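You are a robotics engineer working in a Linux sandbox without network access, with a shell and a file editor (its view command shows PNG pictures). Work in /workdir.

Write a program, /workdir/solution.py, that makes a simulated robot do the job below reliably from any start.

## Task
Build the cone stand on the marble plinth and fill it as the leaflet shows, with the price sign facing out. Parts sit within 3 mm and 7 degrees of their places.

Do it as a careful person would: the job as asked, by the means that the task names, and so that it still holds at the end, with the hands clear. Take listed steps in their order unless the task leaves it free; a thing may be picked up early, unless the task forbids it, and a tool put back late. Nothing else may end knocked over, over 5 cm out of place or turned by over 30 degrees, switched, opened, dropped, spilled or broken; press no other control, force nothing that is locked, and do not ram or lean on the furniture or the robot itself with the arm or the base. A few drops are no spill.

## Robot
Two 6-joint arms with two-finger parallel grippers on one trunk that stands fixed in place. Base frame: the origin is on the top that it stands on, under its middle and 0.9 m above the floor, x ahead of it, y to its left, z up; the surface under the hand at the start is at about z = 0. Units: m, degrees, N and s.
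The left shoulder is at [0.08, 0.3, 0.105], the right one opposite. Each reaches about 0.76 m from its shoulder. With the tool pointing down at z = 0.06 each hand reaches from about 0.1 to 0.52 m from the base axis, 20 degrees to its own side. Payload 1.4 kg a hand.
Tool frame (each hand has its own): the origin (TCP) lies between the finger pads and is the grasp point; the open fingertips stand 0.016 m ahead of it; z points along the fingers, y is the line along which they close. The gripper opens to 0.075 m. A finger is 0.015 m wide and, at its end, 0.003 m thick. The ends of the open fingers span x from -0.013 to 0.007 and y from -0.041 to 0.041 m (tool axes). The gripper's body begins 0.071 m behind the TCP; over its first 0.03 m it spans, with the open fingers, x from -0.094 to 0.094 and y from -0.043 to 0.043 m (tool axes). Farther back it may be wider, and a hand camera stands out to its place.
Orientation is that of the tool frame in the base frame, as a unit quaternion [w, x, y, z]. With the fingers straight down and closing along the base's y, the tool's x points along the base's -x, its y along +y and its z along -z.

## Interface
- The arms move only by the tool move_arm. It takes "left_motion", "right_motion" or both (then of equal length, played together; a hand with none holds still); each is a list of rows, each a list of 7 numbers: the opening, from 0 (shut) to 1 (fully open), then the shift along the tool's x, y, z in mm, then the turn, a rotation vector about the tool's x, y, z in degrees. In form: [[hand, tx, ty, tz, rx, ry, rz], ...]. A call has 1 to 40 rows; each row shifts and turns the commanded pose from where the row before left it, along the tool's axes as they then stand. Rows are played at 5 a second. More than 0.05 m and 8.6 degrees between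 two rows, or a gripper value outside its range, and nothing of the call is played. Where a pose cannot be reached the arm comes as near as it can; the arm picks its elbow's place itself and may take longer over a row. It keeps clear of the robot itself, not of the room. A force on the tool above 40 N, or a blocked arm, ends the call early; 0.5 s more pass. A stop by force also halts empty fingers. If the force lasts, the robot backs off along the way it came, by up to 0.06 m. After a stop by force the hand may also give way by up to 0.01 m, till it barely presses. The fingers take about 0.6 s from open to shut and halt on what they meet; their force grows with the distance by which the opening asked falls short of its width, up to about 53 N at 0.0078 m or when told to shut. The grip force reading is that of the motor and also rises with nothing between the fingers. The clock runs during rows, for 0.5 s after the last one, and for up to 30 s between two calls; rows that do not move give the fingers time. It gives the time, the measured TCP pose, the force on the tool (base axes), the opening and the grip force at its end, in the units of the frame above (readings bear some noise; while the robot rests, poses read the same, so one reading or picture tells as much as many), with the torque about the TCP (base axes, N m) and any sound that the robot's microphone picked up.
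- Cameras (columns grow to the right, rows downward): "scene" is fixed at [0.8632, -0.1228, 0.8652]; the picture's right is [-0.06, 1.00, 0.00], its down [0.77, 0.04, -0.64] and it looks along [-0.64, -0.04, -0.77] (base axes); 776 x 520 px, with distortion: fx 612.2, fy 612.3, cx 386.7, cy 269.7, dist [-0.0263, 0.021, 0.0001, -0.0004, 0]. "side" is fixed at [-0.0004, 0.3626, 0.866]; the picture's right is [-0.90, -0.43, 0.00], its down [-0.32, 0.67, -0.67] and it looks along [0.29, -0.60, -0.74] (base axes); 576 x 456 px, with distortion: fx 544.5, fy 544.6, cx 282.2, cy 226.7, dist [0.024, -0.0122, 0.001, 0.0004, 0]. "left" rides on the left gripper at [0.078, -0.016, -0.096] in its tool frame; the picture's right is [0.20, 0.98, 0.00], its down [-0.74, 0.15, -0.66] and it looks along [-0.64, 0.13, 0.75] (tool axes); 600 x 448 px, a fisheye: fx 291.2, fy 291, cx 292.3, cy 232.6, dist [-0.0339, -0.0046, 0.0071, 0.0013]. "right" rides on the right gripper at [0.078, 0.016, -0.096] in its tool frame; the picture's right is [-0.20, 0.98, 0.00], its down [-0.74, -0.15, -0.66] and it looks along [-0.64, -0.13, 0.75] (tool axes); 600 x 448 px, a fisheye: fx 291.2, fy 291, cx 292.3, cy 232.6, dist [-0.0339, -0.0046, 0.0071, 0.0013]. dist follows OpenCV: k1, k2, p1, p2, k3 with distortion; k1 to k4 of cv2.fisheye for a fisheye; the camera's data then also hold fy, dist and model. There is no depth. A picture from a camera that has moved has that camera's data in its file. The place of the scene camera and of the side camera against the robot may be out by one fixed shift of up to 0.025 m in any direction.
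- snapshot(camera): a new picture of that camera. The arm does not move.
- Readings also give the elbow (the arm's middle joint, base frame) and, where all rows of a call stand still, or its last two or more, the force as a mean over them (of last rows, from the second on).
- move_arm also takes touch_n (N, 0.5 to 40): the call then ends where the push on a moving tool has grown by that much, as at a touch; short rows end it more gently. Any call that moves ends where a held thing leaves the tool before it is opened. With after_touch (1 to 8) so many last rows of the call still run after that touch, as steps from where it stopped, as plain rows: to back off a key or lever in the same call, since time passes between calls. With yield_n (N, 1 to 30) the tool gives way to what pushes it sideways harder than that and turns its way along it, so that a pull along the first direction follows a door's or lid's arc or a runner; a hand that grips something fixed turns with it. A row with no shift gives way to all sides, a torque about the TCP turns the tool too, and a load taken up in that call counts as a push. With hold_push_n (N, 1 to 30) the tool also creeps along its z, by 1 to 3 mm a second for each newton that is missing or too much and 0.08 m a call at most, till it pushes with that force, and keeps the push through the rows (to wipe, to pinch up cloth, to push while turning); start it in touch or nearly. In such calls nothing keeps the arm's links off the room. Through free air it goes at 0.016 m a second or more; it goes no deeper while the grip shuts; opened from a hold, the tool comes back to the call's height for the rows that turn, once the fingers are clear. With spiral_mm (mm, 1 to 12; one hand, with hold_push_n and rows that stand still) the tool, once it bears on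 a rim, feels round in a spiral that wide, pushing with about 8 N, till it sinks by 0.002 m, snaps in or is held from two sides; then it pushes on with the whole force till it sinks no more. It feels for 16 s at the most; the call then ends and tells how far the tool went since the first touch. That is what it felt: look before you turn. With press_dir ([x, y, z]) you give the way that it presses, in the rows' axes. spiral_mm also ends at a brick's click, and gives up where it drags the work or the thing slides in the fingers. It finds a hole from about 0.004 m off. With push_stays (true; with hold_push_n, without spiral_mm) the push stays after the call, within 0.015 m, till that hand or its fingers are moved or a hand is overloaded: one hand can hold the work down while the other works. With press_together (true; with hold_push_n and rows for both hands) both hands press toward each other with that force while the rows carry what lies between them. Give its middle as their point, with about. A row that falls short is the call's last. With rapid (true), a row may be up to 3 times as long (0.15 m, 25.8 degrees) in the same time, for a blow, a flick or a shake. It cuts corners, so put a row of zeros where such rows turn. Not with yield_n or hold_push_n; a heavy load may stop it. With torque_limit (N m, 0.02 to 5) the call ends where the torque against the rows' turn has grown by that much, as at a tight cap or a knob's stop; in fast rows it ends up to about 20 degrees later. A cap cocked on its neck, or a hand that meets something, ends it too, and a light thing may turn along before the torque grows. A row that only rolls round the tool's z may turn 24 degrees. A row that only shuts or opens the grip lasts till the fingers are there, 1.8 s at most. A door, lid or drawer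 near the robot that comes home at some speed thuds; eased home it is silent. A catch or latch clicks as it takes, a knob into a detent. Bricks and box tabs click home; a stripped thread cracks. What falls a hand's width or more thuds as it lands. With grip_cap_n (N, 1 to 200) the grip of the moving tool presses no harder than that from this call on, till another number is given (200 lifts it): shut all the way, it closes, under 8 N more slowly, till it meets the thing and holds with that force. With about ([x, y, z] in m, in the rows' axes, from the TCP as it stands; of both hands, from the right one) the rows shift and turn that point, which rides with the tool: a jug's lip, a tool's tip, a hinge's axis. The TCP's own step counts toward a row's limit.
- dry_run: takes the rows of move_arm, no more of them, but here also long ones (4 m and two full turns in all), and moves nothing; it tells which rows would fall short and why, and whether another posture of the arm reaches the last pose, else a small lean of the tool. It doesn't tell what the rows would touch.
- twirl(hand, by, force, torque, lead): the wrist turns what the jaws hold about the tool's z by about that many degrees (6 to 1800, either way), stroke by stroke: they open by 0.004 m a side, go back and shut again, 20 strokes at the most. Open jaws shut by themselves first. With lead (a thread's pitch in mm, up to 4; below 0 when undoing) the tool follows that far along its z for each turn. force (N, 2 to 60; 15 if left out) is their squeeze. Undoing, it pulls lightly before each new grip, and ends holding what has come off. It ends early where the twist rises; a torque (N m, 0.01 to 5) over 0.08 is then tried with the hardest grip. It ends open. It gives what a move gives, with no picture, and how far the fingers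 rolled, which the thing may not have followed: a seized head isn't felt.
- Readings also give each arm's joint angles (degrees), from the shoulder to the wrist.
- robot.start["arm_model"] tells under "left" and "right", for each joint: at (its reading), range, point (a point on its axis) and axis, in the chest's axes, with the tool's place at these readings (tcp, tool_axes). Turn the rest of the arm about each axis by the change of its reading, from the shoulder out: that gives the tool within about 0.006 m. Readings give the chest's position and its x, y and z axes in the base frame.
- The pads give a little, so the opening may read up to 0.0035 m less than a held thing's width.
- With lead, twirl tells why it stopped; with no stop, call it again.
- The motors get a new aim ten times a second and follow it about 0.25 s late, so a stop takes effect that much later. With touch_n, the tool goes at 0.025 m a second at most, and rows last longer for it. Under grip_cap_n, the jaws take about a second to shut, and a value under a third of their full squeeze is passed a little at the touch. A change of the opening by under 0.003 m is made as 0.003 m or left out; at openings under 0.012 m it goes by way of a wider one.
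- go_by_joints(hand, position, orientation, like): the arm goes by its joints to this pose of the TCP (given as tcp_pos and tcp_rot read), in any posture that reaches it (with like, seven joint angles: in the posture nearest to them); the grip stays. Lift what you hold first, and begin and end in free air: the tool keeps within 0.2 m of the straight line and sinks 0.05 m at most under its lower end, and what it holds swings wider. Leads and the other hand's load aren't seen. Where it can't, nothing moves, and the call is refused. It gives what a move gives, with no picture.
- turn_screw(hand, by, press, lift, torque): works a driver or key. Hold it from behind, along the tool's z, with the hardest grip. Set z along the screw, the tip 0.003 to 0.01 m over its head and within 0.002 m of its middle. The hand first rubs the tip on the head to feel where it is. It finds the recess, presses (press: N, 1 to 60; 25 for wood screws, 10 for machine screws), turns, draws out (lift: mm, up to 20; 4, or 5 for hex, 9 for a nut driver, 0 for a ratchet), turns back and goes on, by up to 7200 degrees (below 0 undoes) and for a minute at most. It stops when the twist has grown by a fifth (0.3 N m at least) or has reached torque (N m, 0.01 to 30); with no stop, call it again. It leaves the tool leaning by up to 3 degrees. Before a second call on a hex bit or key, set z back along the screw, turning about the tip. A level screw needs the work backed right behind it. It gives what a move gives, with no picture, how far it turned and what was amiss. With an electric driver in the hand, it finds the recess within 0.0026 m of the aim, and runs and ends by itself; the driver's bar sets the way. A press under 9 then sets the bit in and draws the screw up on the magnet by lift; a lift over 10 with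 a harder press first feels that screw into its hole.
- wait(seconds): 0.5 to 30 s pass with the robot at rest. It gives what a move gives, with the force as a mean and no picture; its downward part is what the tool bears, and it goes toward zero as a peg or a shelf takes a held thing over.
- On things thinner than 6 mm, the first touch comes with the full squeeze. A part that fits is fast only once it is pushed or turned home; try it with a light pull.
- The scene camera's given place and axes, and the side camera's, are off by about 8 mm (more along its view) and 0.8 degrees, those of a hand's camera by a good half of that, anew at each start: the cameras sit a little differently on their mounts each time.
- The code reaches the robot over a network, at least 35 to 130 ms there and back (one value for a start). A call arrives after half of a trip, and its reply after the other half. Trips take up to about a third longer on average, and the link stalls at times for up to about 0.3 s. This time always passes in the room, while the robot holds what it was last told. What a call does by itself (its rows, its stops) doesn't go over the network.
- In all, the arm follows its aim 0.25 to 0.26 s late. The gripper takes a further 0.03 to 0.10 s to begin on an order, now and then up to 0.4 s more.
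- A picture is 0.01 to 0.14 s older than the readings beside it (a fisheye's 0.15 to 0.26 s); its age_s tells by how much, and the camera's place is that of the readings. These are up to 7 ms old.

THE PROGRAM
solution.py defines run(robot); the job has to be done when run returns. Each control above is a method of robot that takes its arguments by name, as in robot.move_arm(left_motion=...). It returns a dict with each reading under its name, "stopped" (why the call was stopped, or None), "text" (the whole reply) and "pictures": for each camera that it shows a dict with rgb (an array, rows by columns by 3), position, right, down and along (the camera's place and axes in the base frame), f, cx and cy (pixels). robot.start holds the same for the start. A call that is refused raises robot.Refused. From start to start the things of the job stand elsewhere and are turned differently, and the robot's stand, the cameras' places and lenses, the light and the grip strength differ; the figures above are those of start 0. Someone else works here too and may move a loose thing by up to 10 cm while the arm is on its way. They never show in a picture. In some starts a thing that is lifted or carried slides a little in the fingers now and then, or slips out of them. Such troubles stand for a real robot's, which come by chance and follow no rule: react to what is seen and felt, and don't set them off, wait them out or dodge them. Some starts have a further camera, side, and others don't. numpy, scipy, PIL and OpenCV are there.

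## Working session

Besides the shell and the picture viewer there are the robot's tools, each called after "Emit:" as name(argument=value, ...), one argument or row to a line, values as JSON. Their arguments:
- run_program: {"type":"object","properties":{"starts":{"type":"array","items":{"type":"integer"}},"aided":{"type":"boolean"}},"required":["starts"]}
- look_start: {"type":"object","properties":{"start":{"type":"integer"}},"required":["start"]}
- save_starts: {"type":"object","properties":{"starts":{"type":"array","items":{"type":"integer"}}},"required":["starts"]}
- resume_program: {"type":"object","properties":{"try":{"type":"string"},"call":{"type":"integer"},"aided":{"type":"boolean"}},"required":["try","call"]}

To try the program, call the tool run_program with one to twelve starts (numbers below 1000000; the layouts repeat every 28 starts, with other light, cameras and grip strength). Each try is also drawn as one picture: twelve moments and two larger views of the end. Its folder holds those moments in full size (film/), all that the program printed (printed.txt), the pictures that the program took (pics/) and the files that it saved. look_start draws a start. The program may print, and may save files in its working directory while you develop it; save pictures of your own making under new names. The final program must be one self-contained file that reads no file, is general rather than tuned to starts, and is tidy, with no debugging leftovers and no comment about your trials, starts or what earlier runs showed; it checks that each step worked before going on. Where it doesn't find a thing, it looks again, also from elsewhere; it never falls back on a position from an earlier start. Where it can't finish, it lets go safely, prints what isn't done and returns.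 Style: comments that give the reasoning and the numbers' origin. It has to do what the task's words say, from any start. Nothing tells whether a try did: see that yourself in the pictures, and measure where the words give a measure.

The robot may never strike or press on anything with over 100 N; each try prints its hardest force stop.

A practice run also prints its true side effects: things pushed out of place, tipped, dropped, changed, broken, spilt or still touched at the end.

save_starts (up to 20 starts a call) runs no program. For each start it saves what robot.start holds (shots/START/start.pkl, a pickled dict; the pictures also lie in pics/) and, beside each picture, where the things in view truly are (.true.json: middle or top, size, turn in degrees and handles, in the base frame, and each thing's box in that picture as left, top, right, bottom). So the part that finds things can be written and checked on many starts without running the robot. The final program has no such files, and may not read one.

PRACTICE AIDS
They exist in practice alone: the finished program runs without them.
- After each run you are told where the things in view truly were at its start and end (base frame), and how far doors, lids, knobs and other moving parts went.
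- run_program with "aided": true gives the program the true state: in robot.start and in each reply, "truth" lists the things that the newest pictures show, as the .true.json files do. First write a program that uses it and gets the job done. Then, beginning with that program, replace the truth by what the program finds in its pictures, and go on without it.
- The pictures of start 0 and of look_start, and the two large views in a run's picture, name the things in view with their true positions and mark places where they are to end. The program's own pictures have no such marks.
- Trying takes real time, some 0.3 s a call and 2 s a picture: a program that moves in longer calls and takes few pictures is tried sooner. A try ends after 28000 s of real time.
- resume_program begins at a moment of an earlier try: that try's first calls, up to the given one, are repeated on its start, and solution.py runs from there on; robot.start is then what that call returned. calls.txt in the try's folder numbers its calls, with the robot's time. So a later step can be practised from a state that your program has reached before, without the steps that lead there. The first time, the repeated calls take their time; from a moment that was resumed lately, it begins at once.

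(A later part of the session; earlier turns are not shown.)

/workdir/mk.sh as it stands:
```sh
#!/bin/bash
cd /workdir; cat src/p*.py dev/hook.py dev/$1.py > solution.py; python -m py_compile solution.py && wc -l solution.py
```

```bash
cd /workdir && cat src/p7*.py
```

```text
# ---------------------------------------------------------------- the job

def level(x, y, z, yaw_deg=0):
    return shift(x, y, z) @ turn(Z, yaw_deg * DEG)


class Seat:
    """A place for a thing, on a carrier or on the table. The thing comes down to it from above.

    depth: how long the tab and its slot overlap; 0 for a loose fit.
    stages: the heights at which the hand halts to look and to correct.
    releases: the heights at which it may let go, where there is no room to go all the way.
    doubt_allowed: with more, the other hand has to watch. It is about half of what a tab's
    chamfer catches, or of the room round a cone's tip."""

    def __init__(self, carrier, local, depth=0, stages=(25, 8), releases=(0,), doubt_allowed=None):
        self.carrier, self.local, self.depth, self.releases = carrier, local, depth, releases
        self.stages = (depth + 16, depth + 3.5) if depth else stages
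        self.doubt_allowed = doubt_allowed or (1 if depth else 2)

    @property
    def pose(self):
        return self.carrier.pose @ self.local if self.carrier else self.local


# The next step with a thing: the tool's pose is that for taking it or, once it is held, for leaving it.
Step = collections.namedtuple('Step', 'risk arm grasp tool seat')


class Job(Mover):
    FOOT, TAB = 13.5, 18  # the lengths of the parts' lower tabs and of an upright's upper one
    FAR_SIDE = 640  # the x from which the kitchen's other things stand
    CONE_GRIP = 14  # N; enough for a cone's weight, and gentle on its paper

    def __init__(self, robot):
        super().__init__(robot)
        new = self.scene.new
        upright, shelf, sign = upright_shape(), shelf_shape(), SignShape()
        cones = [ConeShape(colour) for colour in (RED, YELLOW, GREEN)]
        standard_grasps(upright, shelf, sign, cones)
        self.plinth = plinth = new('plinth', plinth_shape(), flat=True)
        self.parts_board = board = new('parts board', parts_board_shape(), flat=True)
        self.cone_board = new('cone board', cone_board_shape(), flat=True)
        self.leaflet = new('leaflet', leaflet_shape(), flat=True)
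        self.shelf = new('shelf', shelf)
        self.uprights = [new(f'{which} upright', upright) for which in ('first', 'second')]
        self.sign = new('price sign', sign)
        self.cones = [new(f'{name} cone', shape) for name, shape in zip(('red', 'yellow', 'green'), cones)]
        self.cap = new('bottle cap', cap_shape(), flat=True)

        # Where the parts wait on their board, and where the leaflet has them.
        slots = [level(70, 10, HOLDER_TOP, 90), level(70, -80, HOLDER_TOP, 90), level(70, 100, HOLDER_TOP)]
        self.shelf.seats = [Seat(board, level(-50, 0, HOLDER_TOP + 4, 90), releases=(1,))]
        self.sign.seats = [Seat(board, slot @ way @ shift(0, 0, -SIGN_FOOT), self.FOOT)
                           for slot in slots[::-1] for way in (EYE, HALF_TURN)]
        for part, way in zip(self.uprights, (1, -1)):
            part.seats = [Seat(board, slot @ shift(0, 0, -UPRIGHT_FOOT), self.FOOT) for slot in slots[:2][::way]]
        for part in (self.shelf, self.sign, *self.uprights):
            part.put(board, part.seats[0].local, spread(1, 1))
        upright_z = PLINTH_TOP - UPRIGHT_FOOT
        self.end_slots = [Seat(plinth, level(x, ROW_Y, upright_z, 90), self.FOOT) for x in (-SLOT_X, SLOT_X)]
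        self.goals = dict(zip(self.uprights, self.end_slots))
        self.goals[self.shelf] = Seat(plinth, level(0, ROW_Y, upright_z + UPRIGHT_SHOULDER + 4), self.TAB)
        for cone, x in zip(self.cones, (-CONE_PITCH, 0, CONE_PITCH)):  # the tip stands in the plinth's hole
            self.goals[cone] = Seat(plinth, level(x, ROW_Y, 73), stages=(90, 34, 24), releases=(1.5, 10))
        self.goals[self.sign] = Seat(plinth, level(0, SIGN_Y, PLINTH_TOP - SIGN_FOOT), self.FOOT, releases=(0, 7),
                                     doubt_allowed=0.2)
        for part, goal in self.goals.items():
            part.seats = part.seats + (self.end_slots if part in self.uprights else [goal])
        self.done, self.failures, self.halts = set(), collections.Counter(), collections.Counter()

    # ---- getting to know the table and the arms

    def explore(self):
        """Finds all things. Until then the hands stay above the tallest loose thing, and short of
        the far side, where the leaflet and the bottle stand."""
        side_view = [(150, 0), (900, 0), (900, 280), (575, 280), (490, 140), (150, 140)]
        self.scene.keep_out = [Solid([side_view], 2000, ON_EDGE)]
        for arm in self.arms:  # leaning the upper arm back lifts the hand straight off what lies under it
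            postures = np.linspace(arm.q, arm.q - [0, 26 * DEG, 0, 0, 0, 0], 8)[1:]
            self.play(arm, link_frames(SHOULDERS[arm.side], postures)[:, 6])
        self.overlook()
        wanted = [self.plinth, self.parts_board, self.cone_board, self.leaflet, *self.cones]
        spots = itertools.cycle(self.SPOTS)
        for count in range(3 * len(self.SPOTS)):
            unsure = [thing for thing in wanted if not thing.confirmed or thing.misses]
            if not unsure:
                return self.fence()
            found = [thing for thing in unsure if thing.known and not thing.misses]
            self.survey(found[count % len(found)].pose[:2, 3] if found and count % 4 < 3 else next(spots))
        raise Trouble('not found: ' + ', '.join(thing.name for thing in unsure))

    def fence(self, bay=(0, 0)):
        """Keeps the arms off the far side, whose jars and bottles are not modelled. A part that
        has got there shows a free patch, so there may be a bay round it, just big enough for the fingers."""
        x, y = bay
        fronts = (self.FAR_SIDE, y - 1085, 2000), (max(self.FAR_SIDE, x + 70), y, 170), (self.FAR_SIDE, y + 1085, 2000)
        self.scene.keep_out = [block((300, width, 230), (front + 150, middle, 115)) for front, middle, width in fronts]

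    def calibrate(self):
        """Lets each arm look at the plinth and at its own board from the most telling postures."""
        for arm in self.arms[::-1]:
            self.park(self.other(arm))
            board = min(self.parts_board, self.cone_board, key=lambda board: norm((board.pose - arm.base)[:2, 3]))
            for things in [[self.plinth]] * 4 + [[board, *self.scene.cargo(board)]] * 3:
                self.inspect(arm, things, (170, 330))

    # ---- choosing how to bring a thing to its seat

    def lift(self, thing):
        """How far a thing has to go straight up to come clear of what holds it."""
        return next((height for height in (28, 40, 55, 70)
                     if self.scene.clearance(thing.balls + [0, 0, height, 0], [thing]).min() > 5), 90)

    def prospects(self, arm, thing, seat, tools, widths):
        """For each grasp: the merit of leaving the thing at a seat, the tool's pose, and the release."""
        planner = Planner(self.scene, arm, [thing], alone=True)
        merits, poses = zip(*(planner.best_tools(thing.shape, shift(0, 0, release) @ seat.pose, tools, widths,
                                                 LEAVING, seat.stages[0] - release) for release in seat.releases))
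        merits = np.array(merits) - 2 * np.arange(len(merits))[:, None]
        best, each = merits.argmax(0), np.arange(len(tools))
        return merits[best, each], np.array(poses)[best, each], np.array(seat.releases)[best]

    def held_prospect(self, thing, seat):
        arm = thing.carrier
        return [each[0] for each in self.prospects(arm, thing, seat, inv(thing.local)[None], np.array([arm.gap]))]

    def bare_spots(self, thing, rests):
        """Random seats on the table or on a board, 2 cm clear of all else."""
        others = [(solid, inv(frame)) for solid, frame in self.scene.solids([thing])]
        boards = self.parts_board, self.cone_board
        for _ in range(1500):
            T = level(RANDOM.uniform(170, 470), RANDOM.uniform(*sorted(board.pose[1, 3] for board in boards)), 0,
                      RANDOM.uniform(0, 360)) @ RANDOM.choice(rests)
            balls = moved_balls(T, thing.shape.balls)
            on = [board for board in boards if (abs(moved(inv(board.pose), balls[:, :3])[:, :2]) < [122, 132]).all()]
            floors = [board.shape.solids[0] for board in on]
            T, balls = shift(0, 0, BOARD_TOP * len(on)) @ T, balls + [0, 0, BOARD_TOP * len(on), 0]
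            if all((solid.distance(moved(back, balls[:, :3])) > balls[:, 3] + 20).all()
                   for solid, back in others if not any(solid is floor for floor in floors)):
                yield Seat(None, T, releases=(1.5,))

    def stopovers(self, thing):
        """Seats where a thing can be left and taken anew; those in which it stands come first."""
        seats = [seat for seat in thing.seats if seat.carrier is self.parts_board]
        if thing is self.sign:  # its foot also goes into the cones' rack, turned any way
            seats += [Seat(self.cone_board, level(RACK_X, y, RACK_TOP - SIGN_FOOT, yaw + 15 * hole), self.FOOT)
                      for yaw in (0, 180, 90, 270, 45, 225, 135, 315) for hole, y in enumerate(RACK_HOLES)]
        others = [part.pose for part in self.goals if part.known and part is not thing]
        yield from (seat for seat in seats if all(norm((other - seat.pose)[:2, 3]) > 20 for other in others))
        yield from self.bare_spots(thing, thing.shape.rests[:1] if thing in self.cones else thing.shape.rests)

    def plan(self, thing, goal, stopovers=()):
        """The first step of the least risky way to the goal: straight there, or by stopovers at
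        which the grasp is changed. Risks add up along a way; 1 is a mere trifle, 10 is bold."""
        grasps = thing.shape.grasps
        halt = 3 + 2 * self.halts[thing]  # the price of a stopover grows, so that there is an end to them

        def risk(merit):
            return np.maximum(6 - merit, 0) ** 2 / 12 + (10 - merit) / 10

        def leg(here, there):
            return here + there + 0.4 * grasps.costs

        def step_to(seat, leaving):
            risks = leg(taking, leaving)
            side, grasp = np.unravel_index(risks.argmin(), risks.shape)
            return Step(risks.min(), self.arms[side], grasp, tools[side][grasp], seat)

        if thing.held:
            taking = 0
        else:
            merits, tools = zip(*(Planner(self.scene, arm, [thing], alone=True).best_tools(
                thing.shape, thing.pose, grasps.tools, grasps.widths, TAKING, self.lift(thing)) for arm in self.arms))
            taking = risk(np.array(merits))
        tables, steps = [], []  # for each seat: the risks of all grasps there, and the best step to it
        for seat in itertools.chain([goal], itertools.islice(stopovers, 45)):
            tables.append(risk(np.array([self.prospects(arm, thing, seat, grasps.tools, grasps.widths)[0]
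                                         for arm in self.arms])))
            if thing.held:
                merit, tool, _ = self.held_prospect(thing, seat)
                steps.append(Step(risk(merit), thing.carrier, None, tool, seat))
            else:
                steps.append(step_to(seat, tables[-1]))
            legs = halt + np.array([leg(table, np.array(tables)).min((1, 2)) for table in tables])
            onward = np.r_[0, (legs + np.r_[0, legs[1:, 0]]).min(1)[1:]]  # by one more stopover at most
            best = min((step._replace(risk=step.risk + rest) for step, rest in zip(steps, onward)),
                       key=lambda step: step.risk)
            # No stopover can do better than the best taking and the best leaving.
            least = halt + leg(0, tables[0]).min() + (0 if thing.held else leg(taking, 0).min())
            if best.risk <= least + 1 + len(steps) / 8:
                break
        # With no way in sight, a thing can still be taken, to be put down in the open as it hangs.
        return best if thing.held else min(best, step_to(goal, 30), key=lambda step: step.risk)

    # ---- taking and leaving

    def pick(self, thing, step):
        arm, width = step.arm, thing.shape.grasps.widths[step.grasp]
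        relative, rise = inv(thing.pose) @ step.tool, self.lift(thing)
        start = backed_off(arm, step.tool, thing.balls)
        self.park(self.other(arm))
        self.set_gap(arm, opening(width, TAKING))
        self.travel(arm, arm.posture(start))
        self.look(arm.camera, [thing])
        tips = np.array([(0, -width / 2, 10), (0, width / 2, 10)])

        def aim(back):
            tool = thing.pose @ relative
            if not (thing.is_sure and is_near(tool, step.tool, 12)):
                raise Trouble(f'the {thing.name} is no longer where it was')
            return tool @ shift(0, 0, -back)

        try:
            self.steer(arm, lambda: aim(25), tips, 2, [thing])
            self.steer(arm, lambda: aim(0), tips, 1.2, [thing], slack=7)  # a finger may touch what the thing lies by
            before = aim(0)
            self.set_gap(arm, 0, grip_cap_n=self.CONE_GRIP if thing in self.cones else 200)
            if not max(width - 8, 2) < arm.gap < width + 5:
                raise Trouble(f'the fingers did not close on the {thing.name}')
        except Trouble:
            self.set_gap(arm, opening(width, TAKING))
            self.glide(arm, start)
            raise
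        # The pads centre and square the thing; only what is off within their plane stays so.
        off = step_between(before, arm.pose) * [1, 0, 1, 0, 1, 0]
        thing.put(arm, inv(relative @ motion(off)),
                  spread(1, (2, 1.5, 2)) if thing in self.cones else spread((1, 0.5, 1), (1.2, 1.5, 1.2)))
        arm.held, thing.misses = thing, 0
        self.glide(arm, shift(0, 0, rise) @ arm.pose, 4)
        self.look(arm.camera, [thing])

    def place(self, thing, seat):
        arm = thing.carrier
        _, tool, release = self.held_prospect(thing, seat)
        turned = inv(seat.pose) @ shift(0, 0, -release) @ tool @ thing.local  # the symmetry that was chosen
        subjects = [thing, seat.carrier] if seat.carrier else []
        points = thing.shape.balls[:, :3]
        heights = moved(seat.pose @ turned, points)[:, 2]
        lowest = points[heights < heights.min() + 5]

        def aim(height):
            seated = seat.pose @ turned @ inv(thing.local)
            if not (all(each.is_sure for each in subjects) and is_near(seated, tool, 30 + release)):
                raise Trouble(f'the {thing.name} or its seat is not where it should be')
            return shift(0, 0, height) @ seated

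        def doubt():  # how far sideways the lowest points may be from where they are believed
            J = np.array([np.r_[axis, np.cross(point, axis)] for point in lowest for axis in (X, Y)])
            return np.sqrt(dot(J @ self.scene.belief.doubt(seat.carrier, thing)[1], J).max())

        def come_to(height, tolerance):
            return self.steer(arm, lambda: aim(height), moved(thing.local, lowest), tolerance, subjects)

        self.park(self.other(arm))
        self.travel(arm, arm.posture(aim(seat.stages[0])))
        self.look(arm.camera, subjects)
        try:
            for attempt in range(5):
                for height in seat.stages[:-1]:
                    seen = come_to(height, 2)
                if subjects and (attempt or thing not in seen or doubt() > seat.doubt_allowed):
                    self.watch(arm, subjects)
                come_to(seat.stages[-1], 0.7 if seat.depth else 1.5)
                self.lower(arm, aim, release or -5)
                if not subjects:  # a bare spot cannot be missed
                    break
                thing.loosen(thing.leeway / 4)
                self.look_on(arm, subjects)
                if self.offset(thing, seat)[0] < release + 3:
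                    break
                self.back_up(arm, seat)
            else:
                raise Trouble(f'the {thing.name} does not go into its place')
        except Trouble:
            if arm.held:
                self.back_up(arm, seat)
            raise
        self.park(self.other(arm))
        arm.held = None
        thing.put(seat.carrier, seat.local @ turned, spread((1.5, 1.5, 3), 3))
        self.set_gap(arm, opening(max(arm.gap, 6), LEAVING))
        self.glide(arm, backed_off(arm, arm.pose, thing.balls))
        self.look(arm.camera, [thing])

    def lower(self, arm, aim, bottom):
        """Brings the held thing down to a height above its seat, or until it bears on something.

        The soft arm swerves under load, so each short step steers back to the seat's axis. What
        catches on the lip of its hole is rubbed round it under a light push."""
        free_lag = (arm.read - arm.command)[2, 3]
        for _ in range(8):
            height, push = (arm.pose - aim(0))[2, 3], (arm.read - arm.command)[2, 3] - free_lag  # about 1 N a mm
            if height < bottom or push > (11 if height > 3 else 5):
                break
            if push > 5:
                self.play(arm, [shift(x, y, 0) @ arm.command for x, y in [*disc(3)[::8], *disc(3)[::8], (0, 0)]])
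            self.glide(arm, aim(max(height - 6, bottom - 1)), 3)
        self.relax(arm)

    def put_down(self, thing):
        """Leaves a held thing on a bare spot: at rest if the grasp allows, or else as it hangs."""
        hanging = pose(thing.pose[:3, :3], (thing.pose[2, 3] - (thing.balls[:, 2] - thing.balls[:, 3]).min()) * Z)
        for rests in (thing.shape.rests, [hanging], [hanging]):
            seats = itertools.islice(self.bare_spots(thing, rests), 40)
            merit, seat = max(((self.held_prospect(thing, seat)[0], seat) for seat in seats),
                              key=lambda pair: pair[0], default=(-1, None))
            if merit > 0:
                try:
                    return self.place(thing, seat)
                except Trouble as trouble:
                    if not thing.held:
                        raise
                    print(trouble)
        raise Trouble(f'there is no room to put the {thing.name} down')

    def back_up(self, arm, seat):
        """Lifts the held thing straight out of its seat."""
        self.glide(arm, shift(0, 0, max(seat.stages[0] - (arm.held.pose - seat.pose)[2, 3], 0)) @ arm.pose, 4)
        arm.strain(1.5)

    def watch(self, arm, things):
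        """Brings the other hand's camera to where it sees both the held thing and its seat."""
        arm.held.loosen(spread(0.5, 1))  # many pictures from one camera share their faults
        self.watcher = self.other(arm) if self.inspect(self.other(arm), things, (150, 380)) else None

    # ---- checking, and the order of the work

    def offset(self, thing, seat):
        """How far (mm) and by what angle a thing is from a seat, up to its symmetries."""
        steps = np.array([step_between(seat.pose @ symmetry, thing.pose) for symmetry in thing.shape.symmetries])
        if thing in self.cones:
            steps[:, 5] = 0
        return norm(steps[0, :3]), norm(steps[:, 3:], axis=1).min()

    def check(self, thing):
        """Looks whether a thing sits in its place. A near miss gets a second and a third look."""
        self.done.discard(thing)
        for _ in range(3):
            self.locate(thing)
            distance, angle = self.offset(thing, self.goals[thing])
            if distance < 2.4 and angle < 5.5 * DEG:  # a little within the task's 3 mm and 7 degrees
                thing.hand_over(self.plinth, spread(0.5, 1))
                self.done.add(thing)
            if thing in self.done or distance > 8:
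                break
            thing.loosen(thing.leeway / 2)
        return thing in self.done

    def next_upright(self):
        """Either upright may go into either slot, so they take the less risky way round. That may
        mean moving one over, if it stands in the only slot that the other can be brought to."""
        risks = {}
        for upright in self.uprights:
            if not upright.is_sure:
                self.locate(upright)
            for slot in self.end_slots:
                risks[upright, slot] = 0
                if self.offset(upright, slot)[0] > 20:
                    risks[upright, slot] = 3 + min(self.plan(upright, slot, self.stopovers(upright)).risk, 40)
        ways = [list(zip(self.uprights, slots)) for slots in itertools.permutations(self.end_slots)]
        self.goals.update(min(ways, key=lambda pairs: sum(risks[pair] for pair in pairs)))
        waiting = [part for part in self.uprights if part not in self.done or risks[part, self.goals[part]]]
        return min(waiting, key=lambda upright: (all(risks[upright, slot] for slot in self.end_slots),
                                                 risks[upright, self.goals[upright]] + self.failures[upright]))

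    def next_part(self):
        """The part that the leaflet's order calls for; None when all are done."""
        for part in self.goals:
            if part.held or not part.known:  # a lost part may lie anywhere, so nothing else can go on
                return part
        if not self.done >= set(self.uprights):
            return self.next_upright()
        red, yellow, green = self.cones  # the middle one goes in best while it has no neighbours
        cones = sorted([yellow, red, green], key=lambda cone: self.failures[cone])
        return next((part for part in [self.shelf, *cones, self.sign] if part not in self.done), None)

    def advance(self, thing):
        """Takes a thing to its place or to a stopover, and checks the outcome."""
        if thing.held and not thing.is_sure and not self.inspect(self.other(thing.carrier), [thing]) >= {thing}:
            self.put_down(thing)  # it has shifted in the fingers, and is easier to find on the table
        if self.cap.known and not self.cap.is_sure and self.cap.misses:
            self.cap.lose()  # too small to be worth a search; it is found again in passing
        for other in self.scene.things:  # whatever has been moved may be in the way
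            if other.confirmed and other.misses > 1 and not other.held and other is not thing:
                self.check(other) if other in self.done else self.locate(other)
        if not self.plinth.is_sure:
            self.locate(self.plinth)
        if not thing.carrier and thing not in self.cones:  # shadows can pass for a fallen plate
            thing.confirmed = False
        if not thing.held and self.check(thing):
            return
        goal, stopovers = self.goals[thing], []
        while True:
            step = self.plan(thing, goal, itertools.chain(stopovers, self.stopovers(thing)))
            # A cone that lies awkwardly waits for its turn to come again: the others may make room.
            if step.risk > (9 + 6 * self.failures[thing] if thing in self.cones and not thing.held else 40):
                if thing.held:
                    self.put_down(thing)
                else:
                    self.fence(thing.pose[:2, 3])
                    thing.loosen(thing.leeway)  # it may not lie quite as it seemed to
                raise Trouble(f'no good grasp brings the {thing.name} on')
            try:
                if thing.held:
                    self.place(thing, step.seat)
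                    break
                self.pick(thing, step)
                stopovers = [step.seat]
            except Trouble:
                if thing.held or thing.is_sure:
                    step.arm.setbacks.append(step.tool)
                raise
        if step.seat is not goal:
            self.halts[thing] += 1
        elif not self.check(thing):
            raise Trouble(f'the {thing.name} has not stayed in its place')

    def review(self):
        """Looks the finished stand over; a part that does not show in its place is checked by itself."""
        parts, seen = list(self.goals), set()
        for part in parts:
            part.loosen(part.leeway / 3)
        for _ in range(3):
            seen |= self.inspect(self.arm_for(self.plinth.pose[:3, 3]), [self.plinth, *parts], (190, 300))
        for part in parts:
            if part not in seen or not part.is_sure or self.offset(part, self.goals[part])[0] > 2.4:
                self.check(part)

    def build(self):
        self.explore()
        self.calibrate()
        for _ in range(60):
            thing = None
            try:
                thing = self.next_part()
                if thing:
                    self.advance(thing)
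                else:
                    self.review()
                    if self.done >= set(self.goals):
                        return
            except Trouble as trouble:
                print(trouble)
                self.failures[thing] += trouble.weight
                if self.failures[thing] > 10:
                    return

    def finish(self):
        """Puts down whatever is still held, takes the hands away and tells what is not done."""
        for arm in self.arms:
            try:
                if arm.held:
                    self.put_down(arm.held)
                self.park(arm)
            except Trouble as trouble:
                print(trouble)
        missing = [part.name for part in self.goals if part not in self.done]
        print('Not in place: ' + ', '.join(missing) if missing else 'The stand is built and filled.')


def run(robot):
    job = Job(robot)
    try:
        job.build()
    except Trouble as trouble:
        print(trouble)
    job.finish()
```

```bash
cd /workdir && ./mk.sh m3 && cat dev/hook.py | head -120 && cat dev/m3.py
```

```text
2245 solution.py


# ======== development only
import pickle, time, traceback
np.set_printoptions(precision=1, suppress=True, linewidth=200)
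LOG = []
class Spy:
    def __init__(s, robot): s.r = robot; s.start = robot.start; s.Refused = robot.Refused; s.n = 0; s.truth = robot.start.get('truth'); s.job = None; s.last = robot.start
    def __getattr__(s, name):
        def call(**kw):
            e = dict(n=s.n + 1, call=name, kw=kw)
            if s.job:
                e['cmd'] = {a.side: a.command for a in s.job.arms}; e['err'] = {a.side: a.errors.copy() for a in s.job.arms}
                e['things'] = {t.name: (getattr(t.carrier, 'name', None) or getattr(t.carrier, 'side', None), t.local, t.pose) for t in s.job.scene.things if t.known}
                e['gap'] = {a.side: a.gap for a in s.job.arms}; e['q'] = {a.side: a.q for a in s.job.arms}; e['over'] = s.job.scene.overview.local; e['flags'] = {t.name: (t.misses, t.confirmed) for t in s.job.scene.things}; e['grip'] = {a.side: a.grip for a in s.job.arms}; e['done'] = [t.name for t in s.job.done]; e['slots'] = [s.job.end_slots.index(s.job.goals[u]) for u in s.job.uprights]
                if name == 'snapshot': e['cov'] = s.job.scene.belief.cov.astype(np.float64)
            r = getattr(s.r, name)(**kw); s.n += 1
            if r.get('truth'): s.truth = r['truth']
            if 'clock' in r: s.last = r
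            e['r'] = {k: v for k, v in r.items() if k != 'arm_model'}
            LOG.append(e)
            if name != 'dry_run' and name != 'snapshot':
                ex = [l for l in r['text'].split('\n') if not l.startswith(('left_', 'right_', 'chest', 'clock', 'right joints', 'left joints'))]
                if ex: print('   #%d TEXT' % s.n, ex)
            return r
        return call
def say(*a): print('#%d %.0fs' % (SPY.n, SPY.last['clock']), *a, flush=True)
_fit, _track, _detect, _look = Scene.fit, Scene.track, Scene.detect, Mover.look
def print(*a, **k): __import__('builtins').print(*(['#%d !!' % SPY.n] if a and isinstance(a[0], Trouble) else []), *a, **k)
FITS = []; NOTES = []
def fit_(s, p, t, *a):
    f = _fit(s, p, t, *a); f.thing = t; f.sur = s.belief.surprise(p.camera, t, f) if f.expected >= 12 and t.known else -1; FITS.append(f); return f
def short(t): return ''.join(w[:2] for w in t.name.split())
def track_(s, p, t, insist):
    FITS.clear(); m = t.misses; r = _track(s, p, t, insist)
    if FITS and (insist or FITS[0].expected >= 20 and (len(FITS) > 1 or t.name == 'plinth')): NOTES.append(short(t) + ('+' if r else '-' if t.misses > m else '?') + '>'.join('%d/%d(%.0f)' % (f.matched, f.expected, f.sur) for f in FITS))
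    return r
def detect_(s, p, t, *a):
    FITS.clear(); r = _detect(s, p, t, *a)
    if r: NOTES.append('DET[%s %s %s]' % (short(t), t.pose[:3, 3], max(('%d/%d' % (f.matched, f.expected) for f in FITS if f.thing is t), key=lambda x: eval('2*' + x.replace('/', '-')))))
    return r
def vec(A, B): return step_between(A, B) / spread(1, 1)
def look_(s, cam, *a):
    NOTES.clear(); r = _look(s, cam, *a)
    for arm in s.arms:
        if arm.held:
            t = arm.held; T, cov = s.scene.belief.doubt(s.plinth, t)
            if getattr(t, 'first', None) is None or t.first[0] != s.picks: t.first = (s.picks, t.local); NOTES.append('local %s' % t.local[:3, 3])
            NOTES.append('| slid %s sd %s' % (vec(inv(t.first[1]), inv(t.local)), np.sqrt(np.diag(cov)) / spread(1, 1)))
            if t in s.goals and s.offset(t, s.goals[t])[0] < 110:
                NOTES.append('at %s' % min((vec(s.goals[t].pose, t.pose @ y) for y in t.shape.symmetries), key=lambda v: norm(v[3:])))
    say('look', cam.name[0], *NOTES); return r
Scene.fit, Scene.track, Scene.detect, Mover.look = fit_, track_, detect_, look_
Job.picks = 0
def wrap(name, before, after=None):
    f = getattr(Job, name)
    def g(s, *a, **k):
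        t0 = time.process_time()
        if before: before(s, *a, **k)
        r = f(s, *a, **k)
        if after: after(s, r, time.process_time() - t0, *a, **k)
        return r
    setattr(Job, name, g)
def on_pick(s, t, st):
    s.picks += 1; G = t.shape.grasps; g = st.grasp
    say('PICK', t.name, st.arm.side, 'at', t.pose[:3, 3], 'grasp', G.tools[g][:3, 3], 'y', G.tools[g][:3, 1], 'z', G.tools[g][:3, 2], 'w', G.widths[g], 'tool z', st.tool[:3, 2], 'lift', s.lift(t))
wrap('pick', on_pick, lambda s, r, dt, t, st: say('  held gap %.1f grip %.0f' % (st.arm.gap, SPY.last[st.arm.side + '_grip_force'])))
wrap('place', lambda s, t, seat: say('PLACE', t.name, 'goal' if seat is s.goals.get(t) else 'stopover', seat.pose[:3, 3], 'release', s.held_prospect(t, seat)[2]))
wrap('plan', None, lambda s, r, dt, t, goal, *a: a and say('plan', t.name, '%.1f' % r[0], r[1].side, 'direct' if r[4] is goal else 'via', '%.0fs' % dt))
wrap('check', None, lambda s, r, dt, t: s.offset(t, s.goals[t])[0] < 40 and say('sits', t.name, r, min((vec(s.goals[t].pose, t.pose @ y) for y in t.shape.symmetries), key=lambda v: norm(v[3:]))))
wrap('watch', lambda s, *a: say('WATCH'))
wrap('lower', None, lambda s, r, dt, arm, aim, b: say('  inserted to %.1f' % (arm.pose - aim(0))[2, 3]))
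wrap('review', lambda s: say('REVIEW'))
wrap('calibrate', lambda s: say('CALIBRATE'), lambda s, r, dt: show(s))
def show(job):
    for a in job.arms: print(a.side, *[str(np.round(x, 2).tolist()) for x in (a.errors / np.r_[spread(1, 1), [DEG] * 18, spread(1, 1)]).reshape(5, 6)])
    print('  ', *['%s %s' % (short(t), t.pose[:3, 3]) for t in job.scene.things if t.known])
def run(robot):
    global SPY
    SPY = Spy(robot); t0 = time.time()
    try:
        job = Job(SPY); SPY.job = job
        try: main(job)
        except Trouble as t: print(t)
        job.finish()
    except Exception: traceback.print_exc(file=__import__('sys').stdout)
    finally:
        if SPY.job: show(SPY.job)
        print('real %.0f s, cpu %.0f s' % (time.time() - t0, time.process_time()))
        pickle.dump(dict(start=robot.start, log=LOG), open('log.pkl', 'wb'))
def main(job):
    job.build()
```

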